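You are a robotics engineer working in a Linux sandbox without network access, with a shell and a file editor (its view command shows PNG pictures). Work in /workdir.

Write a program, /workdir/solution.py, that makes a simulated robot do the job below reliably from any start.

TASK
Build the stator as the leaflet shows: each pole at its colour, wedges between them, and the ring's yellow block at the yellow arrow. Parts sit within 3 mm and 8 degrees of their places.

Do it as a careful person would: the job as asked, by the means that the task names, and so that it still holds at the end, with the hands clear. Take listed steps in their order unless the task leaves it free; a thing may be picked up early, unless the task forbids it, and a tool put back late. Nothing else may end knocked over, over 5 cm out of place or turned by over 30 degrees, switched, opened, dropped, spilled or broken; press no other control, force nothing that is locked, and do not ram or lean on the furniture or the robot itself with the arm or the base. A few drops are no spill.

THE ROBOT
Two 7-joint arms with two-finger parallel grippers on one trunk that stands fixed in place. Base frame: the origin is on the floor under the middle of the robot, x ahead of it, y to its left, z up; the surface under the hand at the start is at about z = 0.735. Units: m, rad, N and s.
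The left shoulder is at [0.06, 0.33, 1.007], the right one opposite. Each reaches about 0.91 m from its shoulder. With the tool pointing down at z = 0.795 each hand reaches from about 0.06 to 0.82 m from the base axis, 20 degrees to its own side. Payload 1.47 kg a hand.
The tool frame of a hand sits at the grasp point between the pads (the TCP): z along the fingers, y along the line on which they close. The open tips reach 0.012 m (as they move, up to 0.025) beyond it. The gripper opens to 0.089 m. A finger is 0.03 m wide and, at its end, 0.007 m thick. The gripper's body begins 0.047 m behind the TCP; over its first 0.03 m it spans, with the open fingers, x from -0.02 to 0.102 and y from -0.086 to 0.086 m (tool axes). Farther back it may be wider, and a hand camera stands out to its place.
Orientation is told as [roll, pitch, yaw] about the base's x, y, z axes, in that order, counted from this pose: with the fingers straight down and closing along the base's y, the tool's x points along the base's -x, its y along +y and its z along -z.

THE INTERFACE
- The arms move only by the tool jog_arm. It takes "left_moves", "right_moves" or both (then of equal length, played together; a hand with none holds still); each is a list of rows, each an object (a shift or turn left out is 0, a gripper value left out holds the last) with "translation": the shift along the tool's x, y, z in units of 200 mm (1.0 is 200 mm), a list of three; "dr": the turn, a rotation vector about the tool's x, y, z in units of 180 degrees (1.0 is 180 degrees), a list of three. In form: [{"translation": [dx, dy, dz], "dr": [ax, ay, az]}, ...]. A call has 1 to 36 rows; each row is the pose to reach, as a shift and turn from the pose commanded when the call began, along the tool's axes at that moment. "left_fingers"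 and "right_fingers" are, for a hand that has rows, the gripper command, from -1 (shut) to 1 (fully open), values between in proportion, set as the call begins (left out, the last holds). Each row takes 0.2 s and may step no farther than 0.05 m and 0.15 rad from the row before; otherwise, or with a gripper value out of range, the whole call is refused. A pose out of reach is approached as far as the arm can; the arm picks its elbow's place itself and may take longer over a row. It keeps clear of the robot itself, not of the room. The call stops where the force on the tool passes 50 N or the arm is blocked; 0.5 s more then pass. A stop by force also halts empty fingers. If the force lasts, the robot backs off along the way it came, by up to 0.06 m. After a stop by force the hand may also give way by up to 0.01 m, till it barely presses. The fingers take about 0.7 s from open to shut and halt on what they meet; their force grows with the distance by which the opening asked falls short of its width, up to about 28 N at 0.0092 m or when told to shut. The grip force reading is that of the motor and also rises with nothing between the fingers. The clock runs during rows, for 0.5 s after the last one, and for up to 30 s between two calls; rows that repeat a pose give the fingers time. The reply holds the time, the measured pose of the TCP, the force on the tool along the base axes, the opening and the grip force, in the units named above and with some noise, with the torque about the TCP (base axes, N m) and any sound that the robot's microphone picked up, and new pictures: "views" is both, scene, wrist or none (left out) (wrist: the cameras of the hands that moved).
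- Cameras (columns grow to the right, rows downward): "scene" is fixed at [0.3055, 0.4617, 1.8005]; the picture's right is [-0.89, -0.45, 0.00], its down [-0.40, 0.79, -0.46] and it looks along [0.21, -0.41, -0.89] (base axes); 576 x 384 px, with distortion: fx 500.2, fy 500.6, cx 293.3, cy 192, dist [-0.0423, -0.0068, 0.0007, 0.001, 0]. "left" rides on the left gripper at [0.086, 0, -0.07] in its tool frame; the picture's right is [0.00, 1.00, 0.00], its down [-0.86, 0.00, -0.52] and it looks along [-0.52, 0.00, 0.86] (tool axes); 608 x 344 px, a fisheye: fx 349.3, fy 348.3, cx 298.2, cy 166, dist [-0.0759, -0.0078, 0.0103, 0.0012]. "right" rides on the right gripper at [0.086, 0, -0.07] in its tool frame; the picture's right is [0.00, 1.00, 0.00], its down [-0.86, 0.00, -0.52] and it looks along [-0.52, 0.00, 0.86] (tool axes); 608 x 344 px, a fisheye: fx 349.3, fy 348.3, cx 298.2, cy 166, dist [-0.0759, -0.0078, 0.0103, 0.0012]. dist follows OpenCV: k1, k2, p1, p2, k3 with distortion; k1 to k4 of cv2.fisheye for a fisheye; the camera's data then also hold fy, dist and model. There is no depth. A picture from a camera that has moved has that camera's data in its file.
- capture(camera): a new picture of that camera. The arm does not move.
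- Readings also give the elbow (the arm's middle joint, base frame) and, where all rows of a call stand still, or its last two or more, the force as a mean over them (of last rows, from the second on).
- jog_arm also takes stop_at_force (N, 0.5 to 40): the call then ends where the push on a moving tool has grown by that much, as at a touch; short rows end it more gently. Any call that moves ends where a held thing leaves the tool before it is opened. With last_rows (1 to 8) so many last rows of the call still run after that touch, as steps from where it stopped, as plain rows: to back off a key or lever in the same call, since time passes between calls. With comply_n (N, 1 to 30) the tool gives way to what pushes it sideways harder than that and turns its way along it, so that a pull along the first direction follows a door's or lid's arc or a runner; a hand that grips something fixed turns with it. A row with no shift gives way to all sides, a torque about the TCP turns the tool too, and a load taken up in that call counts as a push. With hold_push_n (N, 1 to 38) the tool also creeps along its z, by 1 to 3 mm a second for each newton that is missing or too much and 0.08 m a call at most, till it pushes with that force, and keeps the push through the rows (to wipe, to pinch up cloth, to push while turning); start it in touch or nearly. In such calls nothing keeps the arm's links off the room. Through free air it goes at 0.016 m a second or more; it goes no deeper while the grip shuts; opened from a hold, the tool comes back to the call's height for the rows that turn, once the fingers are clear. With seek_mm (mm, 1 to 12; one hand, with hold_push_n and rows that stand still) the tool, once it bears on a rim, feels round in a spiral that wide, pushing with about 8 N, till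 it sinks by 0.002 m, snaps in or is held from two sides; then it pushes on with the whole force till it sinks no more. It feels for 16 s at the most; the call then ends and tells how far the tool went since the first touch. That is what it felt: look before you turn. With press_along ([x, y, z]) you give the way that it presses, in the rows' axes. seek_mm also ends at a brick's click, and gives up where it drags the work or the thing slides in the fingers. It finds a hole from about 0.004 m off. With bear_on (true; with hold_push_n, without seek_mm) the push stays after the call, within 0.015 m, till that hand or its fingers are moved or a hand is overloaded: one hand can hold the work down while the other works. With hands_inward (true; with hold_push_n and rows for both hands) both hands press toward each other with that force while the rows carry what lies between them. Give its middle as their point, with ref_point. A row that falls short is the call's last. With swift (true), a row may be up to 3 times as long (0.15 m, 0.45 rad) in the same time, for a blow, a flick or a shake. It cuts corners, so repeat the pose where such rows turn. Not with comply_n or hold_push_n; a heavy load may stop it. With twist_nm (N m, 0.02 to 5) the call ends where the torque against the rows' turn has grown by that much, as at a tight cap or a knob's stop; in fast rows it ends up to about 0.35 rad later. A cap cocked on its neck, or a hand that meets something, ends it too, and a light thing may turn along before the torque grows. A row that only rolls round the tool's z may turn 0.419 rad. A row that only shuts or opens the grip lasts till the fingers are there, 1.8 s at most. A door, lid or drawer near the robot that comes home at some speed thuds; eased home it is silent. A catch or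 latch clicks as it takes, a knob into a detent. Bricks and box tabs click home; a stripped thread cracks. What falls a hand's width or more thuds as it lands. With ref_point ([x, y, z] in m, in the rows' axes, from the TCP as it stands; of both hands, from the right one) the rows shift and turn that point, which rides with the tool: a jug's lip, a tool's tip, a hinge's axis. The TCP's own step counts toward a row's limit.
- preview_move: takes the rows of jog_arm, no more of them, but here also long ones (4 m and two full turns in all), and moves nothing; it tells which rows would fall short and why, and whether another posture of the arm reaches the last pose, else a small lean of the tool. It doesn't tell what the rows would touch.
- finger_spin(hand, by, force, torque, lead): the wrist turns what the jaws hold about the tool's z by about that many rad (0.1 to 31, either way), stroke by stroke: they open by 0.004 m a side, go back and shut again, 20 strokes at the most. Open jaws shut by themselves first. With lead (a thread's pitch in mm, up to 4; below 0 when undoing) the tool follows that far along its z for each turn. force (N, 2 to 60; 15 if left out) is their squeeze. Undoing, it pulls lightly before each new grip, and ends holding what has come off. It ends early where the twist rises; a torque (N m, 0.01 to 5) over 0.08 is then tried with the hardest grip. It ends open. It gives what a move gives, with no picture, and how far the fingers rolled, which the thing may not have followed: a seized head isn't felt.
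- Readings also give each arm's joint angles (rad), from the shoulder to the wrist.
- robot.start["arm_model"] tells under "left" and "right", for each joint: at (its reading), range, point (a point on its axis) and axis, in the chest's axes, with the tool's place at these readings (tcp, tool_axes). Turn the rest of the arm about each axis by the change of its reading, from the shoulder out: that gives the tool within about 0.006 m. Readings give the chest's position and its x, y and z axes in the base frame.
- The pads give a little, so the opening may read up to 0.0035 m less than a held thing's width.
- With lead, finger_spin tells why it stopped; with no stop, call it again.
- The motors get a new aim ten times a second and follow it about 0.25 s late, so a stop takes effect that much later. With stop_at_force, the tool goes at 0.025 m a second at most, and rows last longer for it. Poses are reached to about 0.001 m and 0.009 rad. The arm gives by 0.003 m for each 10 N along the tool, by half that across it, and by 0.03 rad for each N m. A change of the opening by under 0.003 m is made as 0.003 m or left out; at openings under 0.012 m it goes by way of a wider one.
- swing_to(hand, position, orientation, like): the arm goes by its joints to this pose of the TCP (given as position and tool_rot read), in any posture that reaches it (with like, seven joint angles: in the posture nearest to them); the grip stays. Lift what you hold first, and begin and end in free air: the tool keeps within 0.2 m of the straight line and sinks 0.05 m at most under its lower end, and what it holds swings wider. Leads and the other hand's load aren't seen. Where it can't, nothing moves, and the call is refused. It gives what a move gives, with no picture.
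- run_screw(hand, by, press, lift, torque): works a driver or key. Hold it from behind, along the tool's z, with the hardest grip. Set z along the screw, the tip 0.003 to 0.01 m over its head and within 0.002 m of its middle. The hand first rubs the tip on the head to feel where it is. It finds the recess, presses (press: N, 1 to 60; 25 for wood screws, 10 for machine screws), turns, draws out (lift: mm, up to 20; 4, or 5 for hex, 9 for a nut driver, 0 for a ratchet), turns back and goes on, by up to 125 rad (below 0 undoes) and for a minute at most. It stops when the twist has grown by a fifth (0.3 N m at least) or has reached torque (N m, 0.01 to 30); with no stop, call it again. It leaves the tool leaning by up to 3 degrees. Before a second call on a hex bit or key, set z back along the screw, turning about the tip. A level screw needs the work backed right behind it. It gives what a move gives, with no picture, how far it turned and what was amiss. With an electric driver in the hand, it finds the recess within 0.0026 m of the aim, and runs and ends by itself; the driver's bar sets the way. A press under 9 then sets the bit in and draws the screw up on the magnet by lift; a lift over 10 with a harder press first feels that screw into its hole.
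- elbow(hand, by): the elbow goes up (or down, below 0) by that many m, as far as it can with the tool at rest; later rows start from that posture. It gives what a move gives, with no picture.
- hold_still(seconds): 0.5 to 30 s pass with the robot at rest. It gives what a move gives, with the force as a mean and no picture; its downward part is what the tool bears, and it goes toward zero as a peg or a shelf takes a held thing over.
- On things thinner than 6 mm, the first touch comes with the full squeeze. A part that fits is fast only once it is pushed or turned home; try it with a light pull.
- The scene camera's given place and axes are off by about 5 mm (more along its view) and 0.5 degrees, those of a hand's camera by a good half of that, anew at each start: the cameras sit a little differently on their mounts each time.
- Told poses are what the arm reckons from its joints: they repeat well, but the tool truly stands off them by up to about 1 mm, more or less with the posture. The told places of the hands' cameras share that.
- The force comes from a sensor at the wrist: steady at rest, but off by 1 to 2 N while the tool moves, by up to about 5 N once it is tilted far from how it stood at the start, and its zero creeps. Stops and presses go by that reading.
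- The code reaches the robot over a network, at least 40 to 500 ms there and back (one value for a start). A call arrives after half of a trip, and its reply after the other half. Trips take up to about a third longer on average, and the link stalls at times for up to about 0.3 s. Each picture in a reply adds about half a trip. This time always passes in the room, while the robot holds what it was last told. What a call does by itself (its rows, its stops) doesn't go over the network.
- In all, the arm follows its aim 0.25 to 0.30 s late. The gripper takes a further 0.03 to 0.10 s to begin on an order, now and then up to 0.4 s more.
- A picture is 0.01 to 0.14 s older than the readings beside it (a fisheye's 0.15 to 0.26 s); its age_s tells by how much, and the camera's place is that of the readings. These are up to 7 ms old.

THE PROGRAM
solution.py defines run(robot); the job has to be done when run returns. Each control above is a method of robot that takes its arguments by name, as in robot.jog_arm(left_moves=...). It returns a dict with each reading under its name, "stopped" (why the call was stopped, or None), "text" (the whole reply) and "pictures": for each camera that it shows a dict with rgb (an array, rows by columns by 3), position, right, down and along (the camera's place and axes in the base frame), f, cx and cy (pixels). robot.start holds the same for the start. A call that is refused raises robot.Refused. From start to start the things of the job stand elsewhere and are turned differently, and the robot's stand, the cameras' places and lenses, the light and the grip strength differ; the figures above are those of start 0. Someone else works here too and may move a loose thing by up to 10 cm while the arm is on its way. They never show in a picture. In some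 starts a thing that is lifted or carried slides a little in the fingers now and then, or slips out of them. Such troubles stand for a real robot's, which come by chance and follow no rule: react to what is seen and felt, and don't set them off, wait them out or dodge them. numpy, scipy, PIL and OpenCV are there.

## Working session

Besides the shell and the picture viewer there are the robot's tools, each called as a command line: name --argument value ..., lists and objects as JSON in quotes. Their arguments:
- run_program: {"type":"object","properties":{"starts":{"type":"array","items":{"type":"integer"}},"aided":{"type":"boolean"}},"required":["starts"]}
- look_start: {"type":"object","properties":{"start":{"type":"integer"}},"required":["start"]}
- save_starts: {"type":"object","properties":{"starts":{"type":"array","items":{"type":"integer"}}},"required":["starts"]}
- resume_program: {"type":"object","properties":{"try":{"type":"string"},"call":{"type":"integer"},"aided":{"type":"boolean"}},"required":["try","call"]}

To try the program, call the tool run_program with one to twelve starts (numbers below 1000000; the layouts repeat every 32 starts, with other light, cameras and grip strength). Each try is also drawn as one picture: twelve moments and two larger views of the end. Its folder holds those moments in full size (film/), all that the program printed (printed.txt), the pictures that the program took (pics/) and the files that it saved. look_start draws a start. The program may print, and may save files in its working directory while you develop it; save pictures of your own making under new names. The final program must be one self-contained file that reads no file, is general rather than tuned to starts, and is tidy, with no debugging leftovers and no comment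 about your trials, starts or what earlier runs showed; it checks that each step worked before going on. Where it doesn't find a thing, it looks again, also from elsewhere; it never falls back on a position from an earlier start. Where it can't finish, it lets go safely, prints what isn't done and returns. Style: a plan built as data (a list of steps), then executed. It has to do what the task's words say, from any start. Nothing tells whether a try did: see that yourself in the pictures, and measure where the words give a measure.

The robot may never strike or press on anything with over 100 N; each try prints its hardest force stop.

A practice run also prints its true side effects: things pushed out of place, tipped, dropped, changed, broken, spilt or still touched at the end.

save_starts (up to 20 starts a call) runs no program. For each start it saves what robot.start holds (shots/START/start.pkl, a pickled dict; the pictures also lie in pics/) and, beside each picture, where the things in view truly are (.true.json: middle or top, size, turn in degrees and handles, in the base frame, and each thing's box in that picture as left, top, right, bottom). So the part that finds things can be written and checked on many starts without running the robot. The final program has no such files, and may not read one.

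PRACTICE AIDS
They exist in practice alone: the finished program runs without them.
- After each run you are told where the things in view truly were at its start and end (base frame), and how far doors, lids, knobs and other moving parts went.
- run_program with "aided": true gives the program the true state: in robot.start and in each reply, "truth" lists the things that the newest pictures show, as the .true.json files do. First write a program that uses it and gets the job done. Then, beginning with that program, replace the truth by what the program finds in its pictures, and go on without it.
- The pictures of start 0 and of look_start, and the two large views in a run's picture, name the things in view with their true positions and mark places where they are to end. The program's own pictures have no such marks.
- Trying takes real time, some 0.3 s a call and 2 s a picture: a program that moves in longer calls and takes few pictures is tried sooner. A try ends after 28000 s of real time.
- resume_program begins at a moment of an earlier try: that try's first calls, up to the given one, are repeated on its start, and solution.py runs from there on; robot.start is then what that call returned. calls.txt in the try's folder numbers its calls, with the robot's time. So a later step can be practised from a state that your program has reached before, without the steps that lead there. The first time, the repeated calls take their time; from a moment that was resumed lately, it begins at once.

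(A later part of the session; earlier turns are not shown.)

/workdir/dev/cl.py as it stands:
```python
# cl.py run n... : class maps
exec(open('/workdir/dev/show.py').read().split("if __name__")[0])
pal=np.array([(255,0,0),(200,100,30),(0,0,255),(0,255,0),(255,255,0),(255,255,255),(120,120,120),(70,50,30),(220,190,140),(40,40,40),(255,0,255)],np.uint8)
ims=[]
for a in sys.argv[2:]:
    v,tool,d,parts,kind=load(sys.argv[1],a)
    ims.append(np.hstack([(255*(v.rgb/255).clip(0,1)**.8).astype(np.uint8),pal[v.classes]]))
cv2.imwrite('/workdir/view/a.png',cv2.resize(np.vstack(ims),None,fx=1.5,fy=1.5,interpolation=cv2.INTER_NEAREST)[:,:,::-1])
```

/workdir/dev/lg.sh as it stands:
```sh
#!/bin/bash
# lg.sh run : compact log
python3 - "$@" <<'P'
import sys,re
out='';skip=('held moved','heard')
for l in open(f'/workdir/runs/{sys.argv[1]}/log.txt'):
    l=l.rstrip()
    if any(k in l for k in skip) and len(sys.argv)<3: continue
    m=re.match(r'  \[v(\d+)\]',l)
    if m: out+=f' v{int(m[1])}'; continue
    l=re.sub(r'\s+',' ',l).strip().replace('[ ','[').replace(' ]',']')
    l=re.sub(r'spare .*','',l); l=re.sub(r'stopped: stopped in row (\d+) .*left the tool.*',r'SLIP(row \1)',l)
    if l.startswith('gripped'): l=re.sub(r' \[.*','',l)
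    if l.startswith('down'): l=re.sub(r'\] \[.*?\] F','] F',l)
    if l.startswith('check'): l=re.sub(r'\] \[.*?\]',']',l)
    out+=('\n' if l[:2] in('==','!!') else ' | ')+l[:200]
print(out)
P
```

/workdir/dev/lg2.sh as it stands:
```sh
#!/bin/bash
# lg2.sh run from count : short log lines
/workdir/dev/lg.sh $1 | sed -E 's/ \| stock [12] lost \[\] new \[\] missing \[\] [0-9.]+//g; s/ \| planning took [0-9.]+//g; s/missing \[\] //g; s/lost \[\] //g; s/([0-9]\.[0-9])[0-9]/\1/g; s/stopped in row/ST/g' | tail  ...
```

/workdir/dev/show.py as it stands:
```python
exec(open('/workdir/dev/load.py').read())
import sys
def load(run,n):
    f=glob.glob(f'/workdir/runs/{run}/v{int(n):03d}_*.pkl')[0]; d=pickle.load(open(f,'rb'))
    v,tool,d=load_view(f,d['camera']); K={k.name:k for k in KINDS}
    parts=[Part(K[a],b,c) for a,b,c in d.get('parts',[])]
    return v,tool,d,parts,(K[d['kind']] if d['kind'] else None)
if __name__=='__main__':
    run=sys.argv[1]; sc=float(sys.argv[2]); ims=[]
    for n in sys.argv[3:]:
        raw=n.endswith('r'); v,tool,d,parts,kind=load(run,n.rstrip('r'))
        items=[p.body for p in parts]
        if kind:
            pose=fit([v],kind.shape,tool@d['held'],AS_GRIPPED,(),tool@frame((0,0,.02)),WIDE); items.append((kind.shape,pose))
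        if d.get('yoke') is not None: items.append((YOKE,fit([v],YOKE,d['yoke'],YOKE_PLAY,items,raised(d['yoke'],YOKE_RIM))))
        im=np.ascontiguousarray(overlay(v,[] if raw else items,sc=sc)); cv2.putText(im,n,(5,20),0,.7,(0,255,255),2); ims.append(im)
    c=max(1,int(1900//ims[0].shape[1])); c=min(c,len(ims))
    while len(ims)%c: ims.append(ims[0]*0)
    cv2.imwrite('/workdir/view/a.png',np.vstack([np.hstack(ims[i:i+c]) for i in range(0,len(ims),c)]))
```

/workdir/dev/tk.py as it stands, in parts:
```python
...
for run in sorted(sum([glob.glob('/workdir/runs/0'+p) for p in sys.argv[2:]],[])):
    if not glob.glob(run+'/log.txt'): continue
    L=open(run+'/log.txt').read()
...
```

```bash
cd /workdir; export OMP_NUM_THREADS=1; dev/lg2.sh 026_start2069 1 200 700 | tail -n +8 | head -14; echo; dev/lg2.sh 026_start2074 1 8 500; echo; dev/lg2.sh 026_start2075 1 200 600 | grep -B2 -A4 '!!'
```

```text
== wedge right 4 0.1 lean 0.0 [552.2 -323.5 779.8] tilt 0.0 gripcost 0.0 gap 6.0 -> [577.6 -92. 775.4] 0 | gripped 16.0 15.6 v30 | in hand 0.6 | down [0.1 -0. 16.5] F [0.4 0.6 -0.] False  v31 | check [0.3 0.2 0.7] 0.6 v32 | sight 0.6
== wedge right 3 0.1 lean 0.0 [486.8 -324.8 779.7] tilt 0.0 gripcost 0.0 gap 6.0 -> [553. -49.3 775.4] 0 | gripped 16.0 15.6 v33 | in hand 0.7 | down [0. -0.2 15.9] F [-0. -0.2 -0.1] False  v34 | check [0.2 -0.3 2.2] 0.5 v35 | sight 0.6
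== wedge right 5 0.1 lean 0.0 [551.9 -199.4 779.7] tilt 0.0 gripcost 0.0 gap 6.0 -> [626.9 -92. 775.3] 0 | gripped 16.0 15.6 | SLIP(row 4)
!! seat wedge 3 of 6: the wedge slipped out of the fingers [551.7 -199.7 931.8] 294.7 v36 v37 v38 | stock 2 new [('wedge', [589, -212, 755], 90)] 4.0 v39 | sight 0.6
== wedge right 5 0.2 lean 0.1 [487. -261.3 779.7] tilt 0.1 gripcost 0.0 gap 6.0 -> [626.9 -92. 775.3] 0 | gripped 15.6 15.6 v40 | in hand 0.5 | down [0.7 0. 16.3] F [0.1 -0.4 -0.3] False  v41 | check [0.1 0.2 0.9] 0.5 v42 | sight 0.6
== wedge right 0 0.2 lean 0.1 [552.1 -261.2 779.5] tilt 0.1 gripcost 0.0 gap 6.0 -> [651.6 -49.3 775.3] 0 | gripped 16.0 15.6 v43 | in hand 0.6 | down [0.5 -0.2 15.8] F [0.1 -0.3 -0.2] False  v44 | check [0.2 0.2 1.6] 0.5 v45 | sight 0.7
== wedge right 1 0.4 lean 20.0 [487.3 -199.6 779.6] tilt 0.0 gripcost 0.1 gap 6.0 -> [626.9 -6.6 775.4] 0 | gripped 16.0 15.6 v46 | in hand 0.5 | down [0.3 -0.1 15.8] F [0. 0.4 -0.5] False  v47 | check [-0.1 -0. 0.8] 0.6
!! seat wedge 6 of 6: no wedge is to be seen and reached [626.7 -7. 875.9] 389.8 v48 v49 v50 | stock 2 new [('wedge', [589, -181, 788], 54)] 4.4 v51 v52 | sight 0.0 | stock 2 lost ['wedge'] new [('wedge', [589, -212, 755], 90)] 3.1
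!! seat wedge 6 of 6: no wedge is to be seen and reached [562.5 -226.3 912.3] 429.2 v53 v54 v55 | stock 2 new [('wedge', [590, -212, 756], 90)] 3.2
!! seat wedge 6 of 6: no wedge is to be seen and reached [533.6 -269.4 911.6] 456.1 v56 v57 v58 | stock 2 new [('wedge', [589, -212, 755], 90)] 3.2
!! seat wedge 6 of 6: no wedge is to be seen and reached [501.1 -310.3 911.8] 483.5 v59 v60 v61 | stock 2 new [('wedge', [590, -212, 754], 90)] 2.2
!! seat wedge 6 of 6: no wedge is to be seen and reached [465.5 -348.2 912.] 511.7 v62 v63 v64 | stock 2 new [('wedge', [590, -212, 753], 90)] 2.3
!! seat wedge 6 of 6: no wedge is to be seen and reached [426.3 -382.9 912.2] 540.0 v65 v66 v67 | stock 2 new [('wedge', [591, -210, 752], 90)] 1.9
!! seat wedge 6 of 6: no wedge is to be seen and reached [384.3 -413.5 912.2] 569.4 v68 v69 v70 | stock 2 new [('wedge', [589, -213, 755], 90)] 1.9

 v1 v2 v3 v4 v5 | stock 1 new 6 missing ['wedge', 'ring'] 3.7 v6 v7 v8 v9 v10
!! find the parts: the right camera doesn't get a good view of the yoke [565.1 -1.3 910.9] 46.0 v11 | stock 1 new [] missing ['wedge', 'ring'] 0.1 v12 v13 v14 v15 v16
!! find the parts: the right camera doesn't get a good view of the yoke [564.7 -1.4 910.9] 76.0 v17 | stock 1 new [] missing ['wedge', 'ring'] 0.1 v18 v19 v20 v21 v22
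!! find the parts: the right camera doesn't get a good view of the yoke [564.8 -1.4 911.] 103.4 v23 | stock 1 new [] missing ['wedge', 'ring'] 0.1 v24 v25 v26 v27 v28
!! find the parts: the right camera doesn't get a good view of the yoke [564.6 -1.5 911.2] 132.5 v29 | stock 1 new [] missing ['wedge', 'ring'] 0.1 v30 v31 v32 v33 v34 | stock 1 new [('wedge', [487, -274, 779], 0), ('wedge', [552, -273, 779], 0), ('wedge', [552, -212, 779], 0)] missing ['wedge', 'ring'] 0.5 v35 v36 | weak 0.5 | stock 2 new [('wedge', [552, -149, 778], 1)] missing ['wedge', 'ring'] 5.3 v37 v38 | stock 2 new [('wedge', [487, -211, 779], 0)] missing ['wedge', 'ring'] 6.0 v39 v40 | 
== red pole left 1 0.1 lean 0.1 [517.8 165.1 784.2] tilt 0.1 gripcost 0.0 gap 6.0 -> [559.6 -24. 759.] 0 | gripped 18.0 18.0 v58 | in hand 0.7 | down [0.1 -0.5 0.7] F [-0.1 0.6 -1.8] True  v59 | check [-0.1 -0.1 1.] 0.6 v60 | sight 0.7 | stock 1 new [] missing ['wedge', 'ring'] 0.1
== red pole left 0 0.3 lean 10.3 [698.1 165.1 784.4] tilt 0.3 gripcost 0.0 gap 6.0 -> [644.2 25. 759.] 0 | gripped 18.0 18.0 v61 | in hand 0.7 | down [-0.7 -0.2 -1.2] F [-1.5 0.3 -0.5] True  v62 | check [-0.3 -0.1 0.5] 0.6 v63 | sight 0.6 | stock 1 new [] missing ['wedge', 'ring'] 0.1
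== white pole left 0 0.3 lean 0.2 [697.1 241.9 786.3] tilt 0.2 gripcost 0.0 gap 6.0 -> [601.9 49.4 759.] 0 | gripped 18.0 18.0 v64 | in hand 0.6 | down [0.2 -0.3 0.4] F [0.7 0.5 3.] False  v65 | check [-0.4 -0.2 1.2] 0.7 v66 | sight 0.7 | stock 1 new [] missing ['wedge', 'ring'] 0.1

== white pole left 0 0.3 lean 9.9 [697.1 191.5 785.4] tilt 0.0 gripcost 0.0 gap 6.0 -> [601.3 -0.6 759.] 0 | gripped 18.0 18.0 v20 | in hand 0.7 | down [-0.6 -0.2 0.4] F [-2. -0.1 2.3] False  v21 | check [-0.1 -0.1 1.1] 0.7 v22 | sight 0.6
== white pole left 1 0.5 lean 20.0 [607.4 192.4 784.6] tilt 0.0 gripcost 0.1 gap 6.0 -> [601.5 -98.3 759.1] 0 | gripped 18.0 18.0 | SLIP(row 4)
!! seat white pole 2 of 2: the white pole slipped out of the fingers [607. 188. 920.2] 172.2 v23 v24 v25 | stock 2 new [('white pole', [664, 183, 762], 90)] 15.5 v26 v27 | sight 0.7
== white pole left None 20.1 lean 15.0 [664.1 183.1 762.7] tilt 90.0 gripcost 1.0 gap 6.0 -> [710.4 168.3 762.4] 90 | gripped 33.2 33.3 v28 | in hand 0.6 | set down [-0.1 -0. 0.1] [0.5 0. -2.1] v29 v30 | stock 2 new [('white pole', [711, 205, 762], 91)] 46.4 v31 v32 | sight 0.8
== white pole left None 9.6 lean 31.2 [711.4 205.3 763.1] tilt 91.2 gripcost 1.2 gap 6.0 -> [711.2 206. 746.8] 0 | gripped 32.8 33.4 | SLIP(row 4)
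!! seat white pole 2 of 2: the white pole slipped out of the fingers [711.7 204.6 886.3] 292.4 v33 v34 v35 | stock 2 new [('white pole', [711, 206, 762], 91)] 20.8 v36 v37 | sight 0.8
== white pole left None 11.3 lean 60.6 [711.4 206.4 762.9] tilt 90.6 gripcost 2.1 gap 6.0 -> [711.3 205.8 746.8] 0 | gripped 33.2 33.4 v38 | in hand 0.6 | set down [0.2 0.1 1.9] [1.5 0. -0.5] v39 | sight 0.7
== white pole left 1 0.5 lean 19.8 [711.4 206.2 786.5] tilt 0.1 gripcost 0.1 gap 6.0 -> [601.5 -98.3 759.1] 0 | gripped 18.0 18.0 | SLIP(row 13)
!! seat white pole 2 of 2: the white pole slipped out of the fingers [671.5 -94.8 938.7] 387.6 v40 v41 v42 | stock 2 new [('white pole', [712, -79, 784], 0)] 3.6 v43 | sight 0.7
== white pole right 1 0.8 lean 19.9 [711.8 -79.4 784.] tilt 0.0 gripcost 0.3 gap 6.0 -> [601.5 -98.3 759.1] 0 | gripped 14.0 14.0 v44 | in hand 0.7 | down [-0.1 0.3 -0.5] F [-0.1 -0.5 -0.5] True  v45 | check [0.1 0.3 0.3] 0.7 v46 | sight 0.7
== blue pole right 0 0.4 lean 20.1 [514.9 190.1 784.5] tilt 0.1 gripcost 0.1 gap 6.0 -> [559. -25.1 759.1] 0 | gripped 18.0 18.0 v47 | in hand 0.7 | down [0.1 -0.4 0.2] F [0.3 0.4 -0.1] True  v48 | check [-0. -0.3 -0.1] 0.7 v49 | sight 0.7
== blue pole left 1 0.5 lean 19.9 [625.5 132.7 785.6] tilt 0.1 gripcost 0.1 gap 6.0 -> [643.8 -73.8 759.] 0 | gripped 18.0 18.0 | SLIP(row 4)
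!! seat blue pole 2 of 2: the blue pole slipped out of the fingers [627.7 137.1 920.5] 476.6 v50 v51 v52 | stock 2 new [('blue pole', [628, 139, 784], 0)] 0.8 v53 | sight 0.6
== blue pole left 1 0.5 lean 20.0 [628.3 138.8 784.2] tilt 0.0 gripcost 0.1 gap 6.0 -> [643.8 -73.8 759.] 0 | gripped 18.0 18.0 v54 | in hand 0.7 | down [-0.4 0.1 -1.5] F [-0.6 -0.3 -1.2] False  v55 | check [-0. 0.2 0.3] 0.6 v56 | sight 0.7
== wedge left 0 0.6 lean 20.0 [487.9 -199.3 779.5] tilt 0.0 gripcost 0.1 gap 6.0 -> [650.7 -49.3 775.] 0 | gripped 16.0 15.6 v57 | in hand 0.8 | down [0.7 -0.4 15.4] F [0.8 0.1 -0.7] False  v58 | check [0.3 -0.3 2.3] 0.8 | pressed 2.1 [-1.2 1.7 6.7] v59 | check [0.2 -0.3 2.4] 0.8
!! seat wedge 1 of 6: the wedge hasn't gone home [652.2 -49.8 876.3] 556.1 v60 v61 v62 v63 | check [0.1 0.2 1.] 0.5 v64 | sight 0.7
== wedge right 4 0.1 lean 0.1 [551.4 -323.2 779.6] tilt 0.1 gripcost 0.0 gap 6.0 -> [576.8 -92.2 775.1] 0 | gripped 16.0 15.6 v65 | in hand 0.7 | down [0.2 0.4 15.5] F [-0.2 -0.1 -0.7] False  v66 | check [0.1 0.3 0.7] 0.7 v67 | sight 0.7
== wedge right 3 0.1 lean 0.1 [551.9 -200.4 780.9] tilt 0.1 gripcost 0.0 gap 6.0 -> [552.1 -49.5 775.1] 0 | gripped 16.0 15.6 v68 | in hand 0.7 | down [0.1 -0.2 15.8] F [0.1 -0.1 -0.7] False  v69 | check [0.2 -0.3 1.1] 0.6 v70 | sight 0.7
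== wedge right 5 0.1 lean 0.1 [551.5 -261.6 779.7] tilt 0.1 gripcost 0.0 gap 6.0 -> [626.1 -92.1 775.1] 0 | gripped 15.6 15.6 v71 | in hand 0.6 | down [0. 0.6 15.7] F [0.1 0.1 -0.8] False  v72 | check [0. 0.2 0.2] 0.7 v73 | sight 0.7
== wedge right 2 0.2 lean 0.0 [486.4 -323.5 779.6] tilt 0.0 gripcost 0.0 gap 6.0 -> [576.7 -6.8 775.1] 0 | gripped 15.6 15.6 v74 | in hand 0.7 | down [0.5 -0.1 16.] F [0.4 -0.5 -0.8] False  v75 | check [-0.1 0.1 -0.6] 0.6 v76 | sight 0.7
```

```bash
cd /workdir; export OMP_NUM_THREADS=1; python dev/cl.py 026_start2074 6 7 8 34
```

```text
(no output)
```

View /workdir/view/a.png

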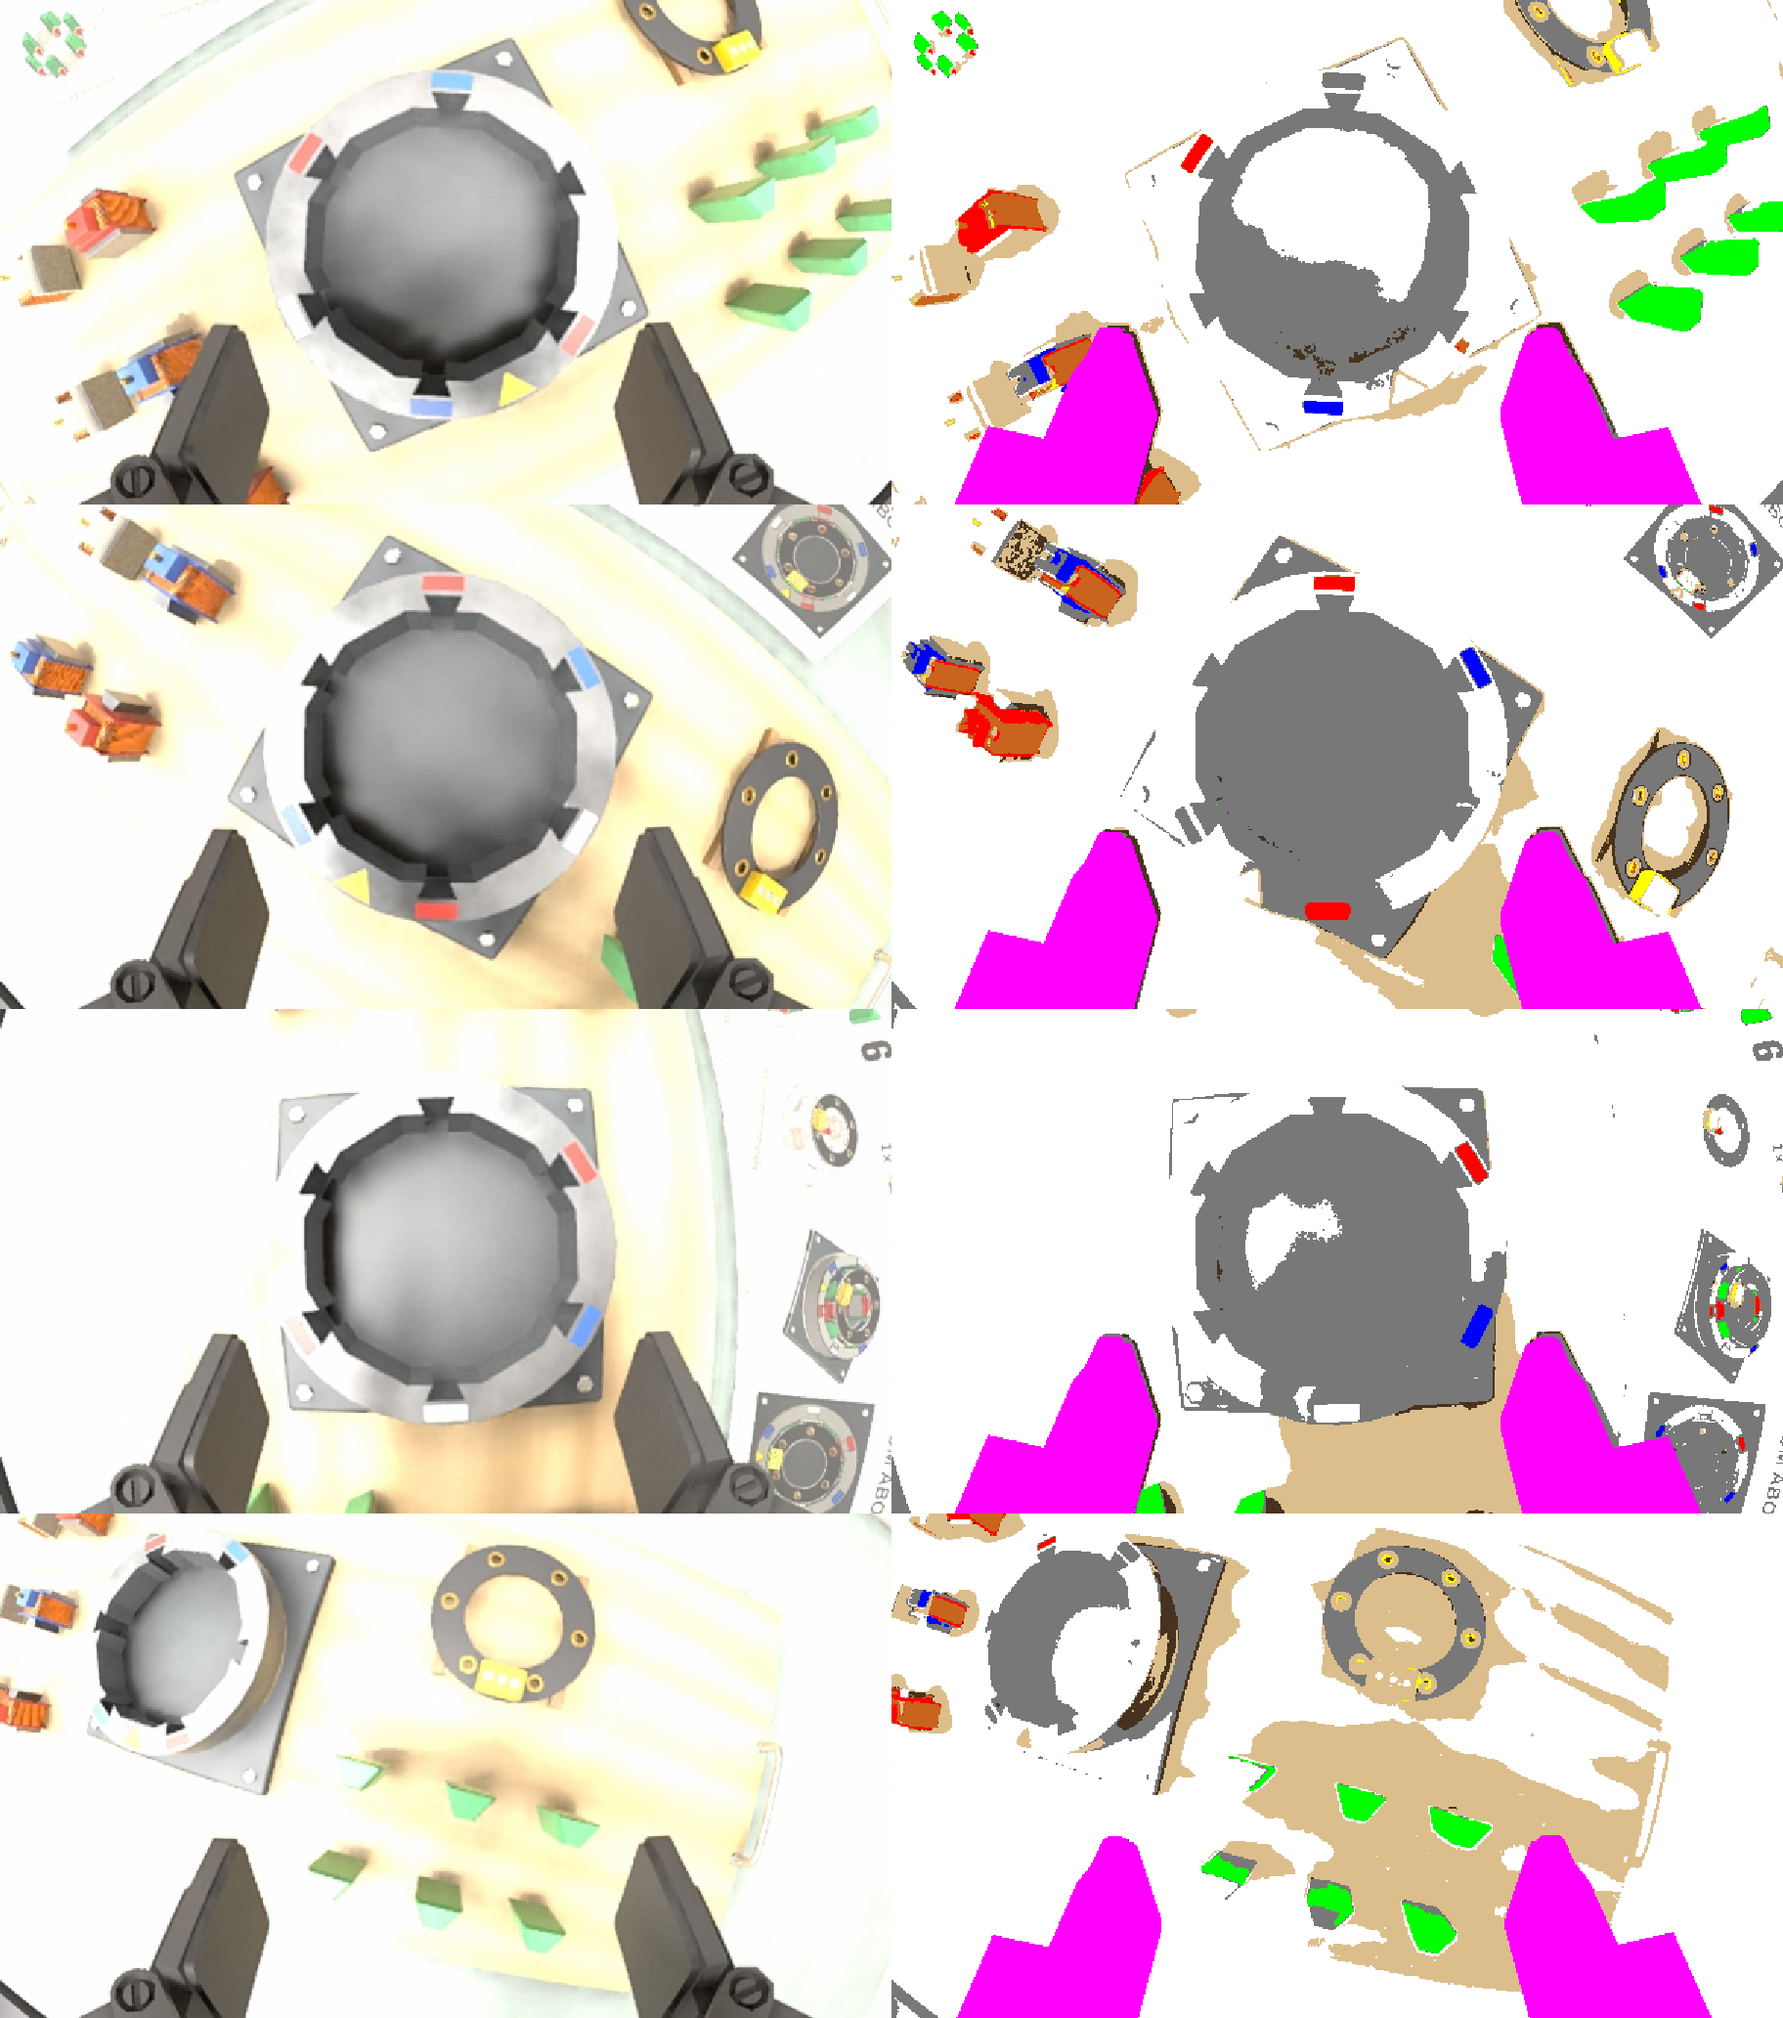

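```bash
cd /workdir; export OMP_NUM_THREADS=1; cat > dev/lum.py <<'E'
import glob,pickle,numpy as np,re
rows={}
for run in sorted(glob.glob('/workdir/runs/*')):
    s=int(run.split('start')[1])
    for side in ('left','right'):
        fs=sorted(glob.glob(f'{run}/v*_{side}.pkl'))[1:5]
        if not fs or (s,side) in rows: continue
        px=np.concatenate([np.asarray(pickle.load(open(f,'rb'))['pictures'][side]['rgb'])[:200].reshape(-1,3) for f in fs])
        rows[s,side]=(np.percentile(px[:,1],60),(px.max(1)>=250).mean(),np.percentile(px,60,axis=0),run.split('/')[-1])
L=sorted(rows.items(),key=lambda r:r[1][0]); print(len(L))
for k,v in L[:8]+L[len(L)//2:len(L)//2+2]+L[-16:]: print(k,v[0],round(v[1],2),v[2],v[3])
E
python dev/lum.py; python dev/show.py 026_start2069 1.5 37 38 57r 58r
```

```text
140
(222, 'right') 86.0 0.0 [105.  86.  63.] 020_start222
(2069, 'left') 89.0 0.0 [110.  89.  61.] 026_start2069
(127, 'left') 96.0 0.0 [110.  96.  70.] 013_start127
(222, 'left') 105.0 0.0 [124. 105.  76.] 020_start222
(3, 'right') 106.0 0.0 [125. 106.  78.] 011_start3
(102, 'right') 107.0 0.0 [127. 107.  83.] 013_start102
(2048, 'left') 107.0 0.0 [121. 107.  83.] 026_start2048
(12, 'left') 109.0 0.0 [128. 109.  82.] 014_start12
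(10, 'left') 133.0 0.0 [149. 133. 105.] 014_start10
(224, 'left') 133.0 0.0 [151. 133. 100.] 020_start224
(2076, 'left') 147.0 0.01 [166. 147. 108.] 026_start2076
(317, 'left') 148.0 0.0 [182. 148. 102.] 022_start317
(125, 'right') 149.0 0.0 [161. 149. 115.] 013_start125
(108, 'right') 151.0 0.01 [168. 151. 113.] 013_start108
(114, 'right') 151.0 0.0 [178. 151. 119.] 013_start114
(110, 'left') 152.0 0.0 [166. 152. 113.] 013_start110
(292, 'left') 152.0 0.0 [176. 152. 111.] 022_start292
(289, 'right') 154.0 0.01 [184. 154. 118.] 022_start289
(114, 'left') 155.0 0.0 [176. 155. 123.] 013_start114
(219, 'left') 155.0 0.01 [175. 155. 110.] 020_start219
(2076, 'right') 160.0 0.02 [174. 160. 116.] 026_start2076
(292, 'right') 161.0 0.02 [185. 161. 116.] 022_start292
(2075, 'right') 165.0 0.04 [190. 165. 119.] 026_start2075
(125, 'left') 168.0 0.03 [195. 168. 127.] 013_start125
(241, 'left') 177.0 0.07 [205. 177. 127.] 021_start241
(2074, 'right') 255.0 0.68 [255. 255. 253.] 026_start2074
```

View /workdir/view/a.png

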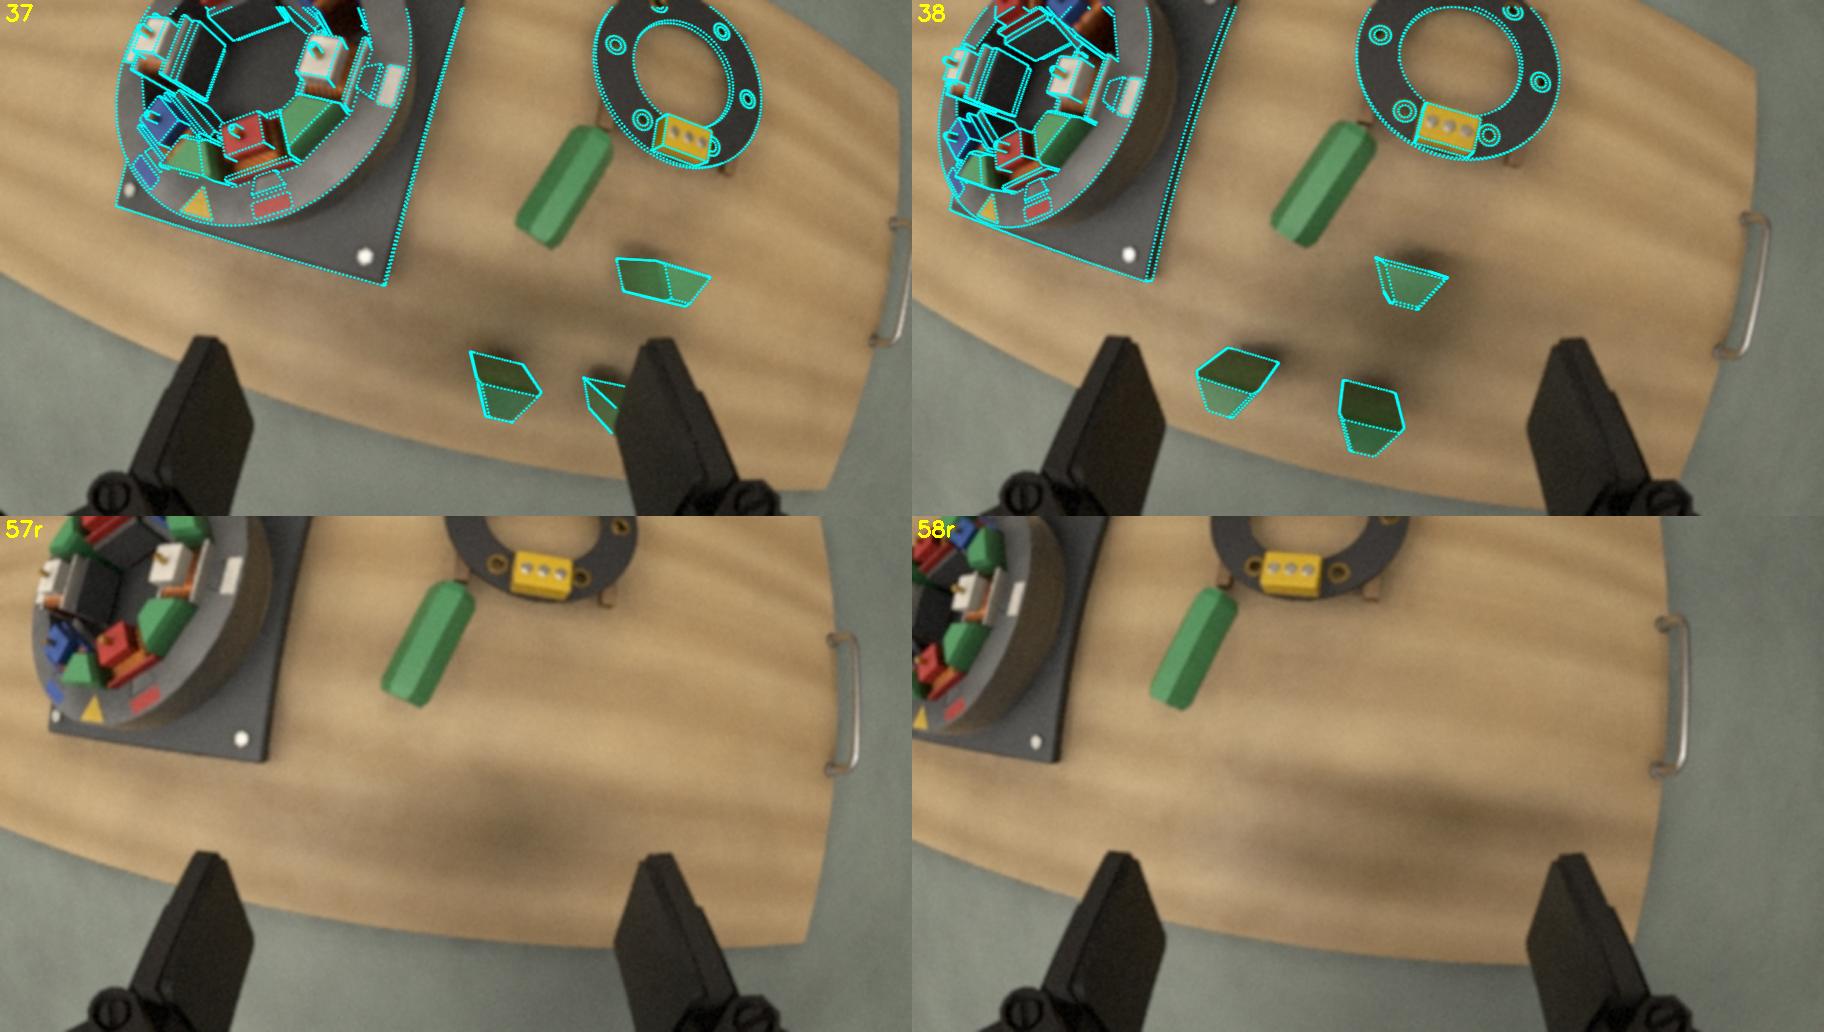

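save_starts --starts '[2074,5000,5001,5002,5003,5004,5005,5006,5007,5008,5009,5010,5011,5012,5013,5014,5015,5016,5017,5018]'

```text
shots/2074: start.pkl, pics/000_scene.true.json, pics/000_right.true.json, pics/000_left.true.json
shots/5000: start.pkl, pics/000_scene.true.json, pics/000_right.true.json, pics/000_left.true.json
shots/5001: start.pkl, pics/000_scene.true.json, pics/000_right.true.json, pics/000_left.true.json
shots/5002: start.pkl, pics/000_scene.true.json, pics/000_right.true.json, pics/000_left.true.json
shots/5003: start.pkl, pics/000_scene.true.json, pics/000_right.true.json, pics/000_left.true.json
shots/5004: start.pkl, pics/000_scene.true.json, pics/000_right.true.json, pics/000_left.true.json
shots/5005: start.pkl, pics/000_scene.true.json, pics/000_right.true.json, pics/000_left.true.json
shots/5006: start.pkl, pics/000_scene.true.json, pics/000_right.true.json, pics/000_left.true.json
shots/5007: start.pkl, pics/000_scene.true.json, pics/000_right.true.json, pics/000_left.true.json
shots/5008: start.pkl, pics/000_scene.true.json, pics/000_right.true.json, pics/000_left.true.json
shots/5009: start.pkl, pics/000_scene.true.json, pics/000_right.true.json, pics/000_left.true.json
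shots/5010: start.pkl, pics/000_scene.true.json, pics/000_right.true.json, pics/000_left.true.json
shots/5011: start.pkl, pics/000_scene.true.json, pics/000_right.true.json, pics/000_left.true.json
shots/5012: start.pkl, pics/000_scene.true.json, pics/000_right.true.json, pics/000_left.true.json
shots/5013: start.pkl, pics/000_scene.true.json, pics/000_right.true.json, pics/000_left.true.json
shots/5014: start.pkl, pics/000_scene.true.json, pics/000_right.true.json, pics/000_left.true.json
shots/5015: start.pkl, pics/000_scene.true.json, pics/000_right.true.json, pics/000_left.true.json
shots/5016: start.pkl, pics/000_scene.true.json, pics/000_right.true.json, pics/000_left.true.json
shots/5017: start.pkl, pics/000_scene.true.json, pics/000_right.true.json, pics/000_left.true.json
shots/5018: start.pkl, pics/000_scene.true.json, pics/000_right.true.json, pics/000_left.true.json
```

```bash
cd /workdir; export OMP_NUM_THREADS=1; ls runs/026_start2075 | grep -v pkl; python dev/show.py 026_start2075 1.5 58 59 63 64r; df -h /workdir | tail -1
```

```text
calls.txt
film
film.png
log.txt
pics
printed.txt
solution.py
/dev/vda        252G  8.6G   73G  11% /
```

View /workdir/view/a.png

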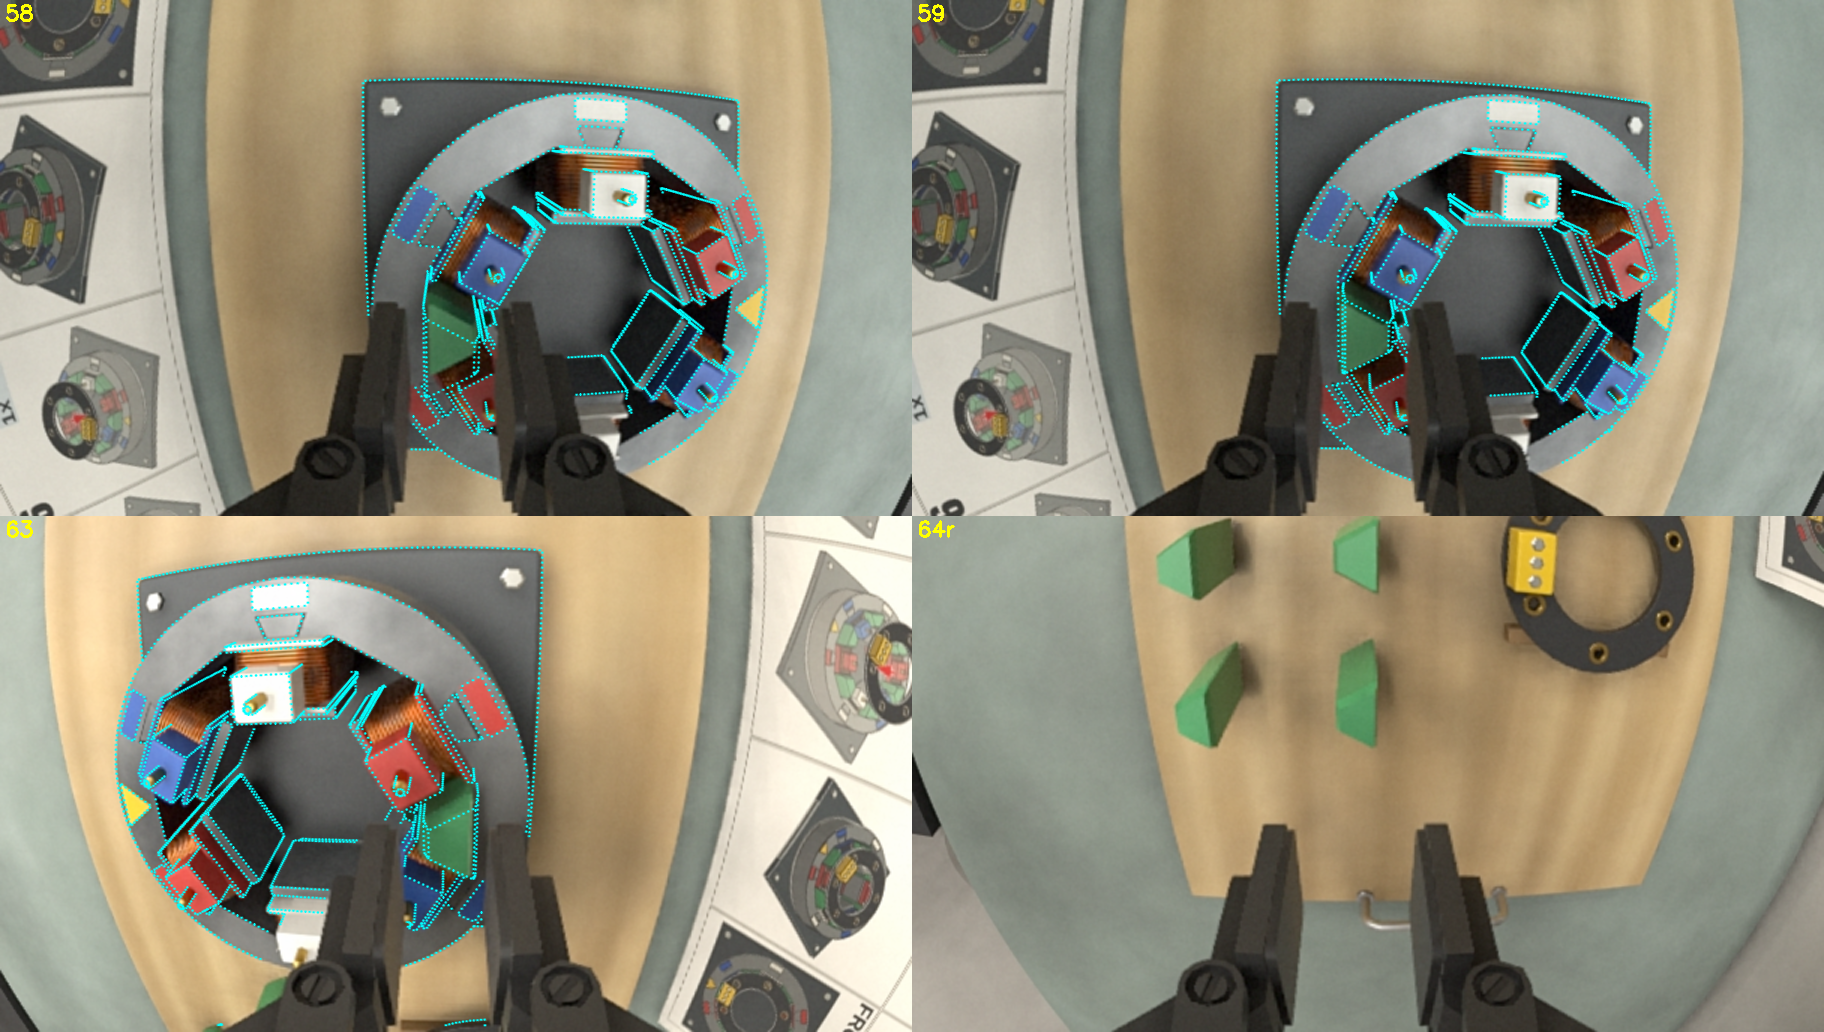

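```bash
cd /workdir; grep -h "pressed" runs/0[12]*/log.txt | awk '{print $2}' | sort -n | tr '\n' ' '; echo; grep -H -A3 "pressed" runs/02*/log.txt | grep -v "\[v" | sed 's#runs/##; s#/log.txt##' | cut -c1-110 | head -60
```

```text
-0.11 0.28 0.6 0.62 0.9 0.94 0.95 1.0 1.0 1.01 1.13 1.19 1.22 1.23 1.3 1.32 1.41 1.57 1.61 1.67 1.77 2.12 
020_start221:  pressed 1.57 [-1.9 -0.3  6.3]
020_start221-  check [ 0.1 -0.4  0. ] [ 7.5  3.1 -4.2] 0.52
--
020_start222:  pressed 1.13 [-1.1 -0.4  6.8]
020_start222-  check [0.2 0.1 0. ] [  0.6   4.3 -12.9] 0.65
--
022_start289:  pressed 1.67 [-3.8  2.   9.3]
022_start289-  check [-0.   0.1  0. ] [-0.6 -6.4  5.2] 0.48
--
022_start291:  pressed 0.62 [-3.2 -2.4  8.3]
022_start291-  check [0.1 0.1 0.1] [-0.2 -1.3  2.2] 0.5
--
022_start292:  pressed 0.94 [-1.6 -0.1  8. ]
022_start292-  check [0.2 0.3 0.1] [-1.8  4.  -1.9] 0.48
--
022_start292:  pressed 1.77 [-1.3  0.5  6.4]
022_start292-  check [-0.1 -0.2  0. ] [ 2.5 -1.9  3.1] 0.44
--
022_start293:  pressed 0.9 [-2.8  3.5  8.1]
022_start293-  check [0.1 0.2 0. ] [-4.6  1.2  5.3] 0.61
--
022_start300:  pressed 0.28 [-1.   0.2  5.1]
022_start300-  check [-0.1  0.4  0. ] [-6.7 -1.1 -1.2] 0.62
--
022_start300:  pressed -0.11 [-2.6 -1.   6.9]
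022_start300-  check [ 0.1 -0.   0. ] [ 0.1 -1.1 -8.5] 0.64
--
022_start304:  pressed 1.0 [-1.3 -0.3  5.9]
022_start304-  check [ 0.4 -0.3  0. ] [  5.7   9.3 -11.5] 0.59
--
022_start304:  pressed 1.0 [-1.4 -1.   6.9]
022_start304-  check [ 0.2 -0.2  0. ] [7.7 5.2 6.5] 0.59
--
022_start311:  pressed 1.01 [-0.9  1.4  5.2]
022_start311-  check [-0.2  0.2  0. ] [-2.2 -4.2  7.9] 0.63
--
024_start336:  pressed 1.3 [-0.7  1.4  4.3]
024_start336-  check [0.2 0.1 0. ] [-2.1  2.2 10.1] 0.47
--
024_start350:  pressed 1.22 [-2.3 -1.2  7. ]
024_start350-  check [0.  0.1 0. ] [-4.6 -2.3 -4.2] 0.66
--
024_start350:  pressed 1.41 [-1.8 -0.4  6.6]
024_start350-  check [ 0.1 -0.2  0. ] [  4.7   2.8 -12.6] 0.53
--
024_start350:  pressed 1.23 [-1.5 -0.4  7.2]
024_start350-  check [0.  0.3 0. ] [-7.   4.2  0.8] 0.56
--
024_start350:  pressed 1.61 [-2.  -0.4  6.5]
024_start350-  check [ 0.2 -0.1  0. ] [3.2 1.7 3.4] 0.53
--
026_start2075:  pressed 2.12 [-1.2  1.7  6.7]
026_start2075-  check [ 0.2 -0.3  2.4] [7.6 0.4 1.3] 0.8
026_start2075-!! seat wedge 1 of 6: the wedge hasn't gone home [652.2 -49.8 876.3] 556.1
--
026_start2077:  pressed 1.32 [-1.7 -0.9  6.4]
026_start2077-  check [-0.  -0.3  0. ] [ 7.9  3.3 -8.5] 0.48
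```

save_starts --starts '[5019,5020,5021,5022,5023,5024,5025,5026,5027,5028,5029,5030,5031,5032,5033,5034,5035,5036,5037,5038]'

```text
shots/5019: start.pkl, pics/000_scene.true.json, pics/000_right.true.json, pics/000_left.true.json
shots/5020: start.pkl, pics/000_scene.true.json, pics/000_right.true.json, pics/000_left.true.json
shots/5021: start.pkl, pics/000_scene.true.json, pics/000_right.true.json, pics/000_left.true.json
shots/5022: start.pkl, pics/000_scene.true.json, pics/000_right.true.json, pics/000_left.true.json
shots/5023: start.pkl, pics/000_scene.true.json, pics/000_right.true.json, pics/000_left.true.json
shots/5024: start.pkl, pics/000_scene.true.json, pics/000_right.true.json, pics/000_left.true.json
shots/5025: start.pkl, pics/000_scene.true.json, pics/000_right.true.json, pics/000_left.true.json
shots/5026: start.pkl, pics/000_scene.true.json, pics/000_right.true.json, pics/000_left.true.json
shots/5027: start.pkl, pics/000_scene.true.json, pics/000_right.true.json, pics/000_left.true.json
shots/5028: start.pkl, pics/000_scene.true.json, pics/000_right.true.json, pics/000_left.true.json
shots/5029: start.pkl, pics/000_scene.true.json, pics/000_right.true.json, pics/000_left.true.json
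shots/5030: start.pkl, pics/000_scene.true.json, pics/000_right.true.json, pics/000_left.true.json
shots/5031: start.pkl, pics/000_scene.true.json, pics/000_right.true.json, pics/000_left.true.json
shots/5032: start.pkl, pics/000_scene.true.json, pics/000_right.true.json, pics/000_left.true.json
shots/5033: start.pkl, pics/000_scene.true.json, pics/000_right.true.json, pics/000_left.true.json
shots/5034: start.pkl, pics/000_scene.true.json, pics/000_right.true.json, pics/000_left.true.json
shots/5035: start.pkl, pics/000_scene.true.json, pics/000_right.true.json, pics/000_left.true.json
shots/5036: start.pkl, pics/000_scene.true.json, pics/000_right.true.json, pics/000_left.true.json
shots/5037: start.pkl, pics/000_scene.true.json, pics/000_right.true.json, pics/000_left.true.json
shots/5038: start.pkl, pics/000_scene.true.json, pics/000_right.true.json, pics/000_left.true.json
```

save_starts --starts '[5039,5040,5041,5042,5043,5044,5045,5046,5047,5048,5049,5050,5051,5052,5053,5054,5055,5056,5057,5058]'

```text
shots/5039: start.pkl, pics/000_scene.true.json, pics/000_right.true.json, pics/000_left.true.json
shots/5040: start.pkl, pics/000_scene.true.json, pics/000_right.true.json, pics/000_left.true.json
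shots/5041: start.pkl, pics/000_scene.true.json, pics/000_right.true.json, pics/000_left.true.json
shots/5042: start.pkl, pics/000_scene.true.json, pics/000_right.true.json, pics/000_left.true.json
shots/5043: start.pkl, pics/000_scene.true.json, pics/000_right.true.json, pics/000_left.true.json
shots/5044: start.pkl, pics/000_scene.true.json, pics/000_right.true.json, pics/000_left.true.json
shots/5045: start.pkl, pics/000_scene.true.json, pics/000_right.true.json, pics/000_left.true.json
shots/5046: start.pkl, pics/000_scene.true.json, pics/000_right.true.json, pics/000_left.true.json
shots/5047: start.pkl, pics/000_scene.true.json, pics/000_right.true.json, pics/000_left.true.json
shots/5048: start.pkl, pics/000_scene.true.json, pics/000_right.true.json, pics/000_left.true.json
shots/5049: start.pkl, pics/000_scene.true.json, pics/000_right.true.json, pics/000_left.true.json
shots/5050: start.pkl, pics/000_scene.true.json, pics/000_right.true.json, pics/000_left.true.json
shots/5051: start.pkl, pics/000_scene.true.json, pics/000_right.true.json, pics/000_left.true.json
shots/5052: start.pkl, pics/000_scene.true.json, pics/000_right.true.json, pics/000_left.true.json
shots/5053: start.pkl, pics/000_scene.true.json, pics/000_right.true.json, pics/000_left.true.json
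shots/5054: start.pkl, pics/000_scene.true.json, pics/000_right.true.json, pics/000_left.true.json
shots/5055: start.pkl, pics/000_scene.true.json, pics/000_right.true.json, pics/000_left.true.json
shots/5056: start.pkl, pics/000_scene.true.json, pics/000_right.true.json, pics/000_left.true.json
shots/5057: start.pkl, pics/000_scene.true.json, pics/000_right.true.json, pics/000_left.true.json
shots/5058: start.pkl, pics/000_scene.true.json, pics/000_right.true.json, pics/000_left.true.json
```

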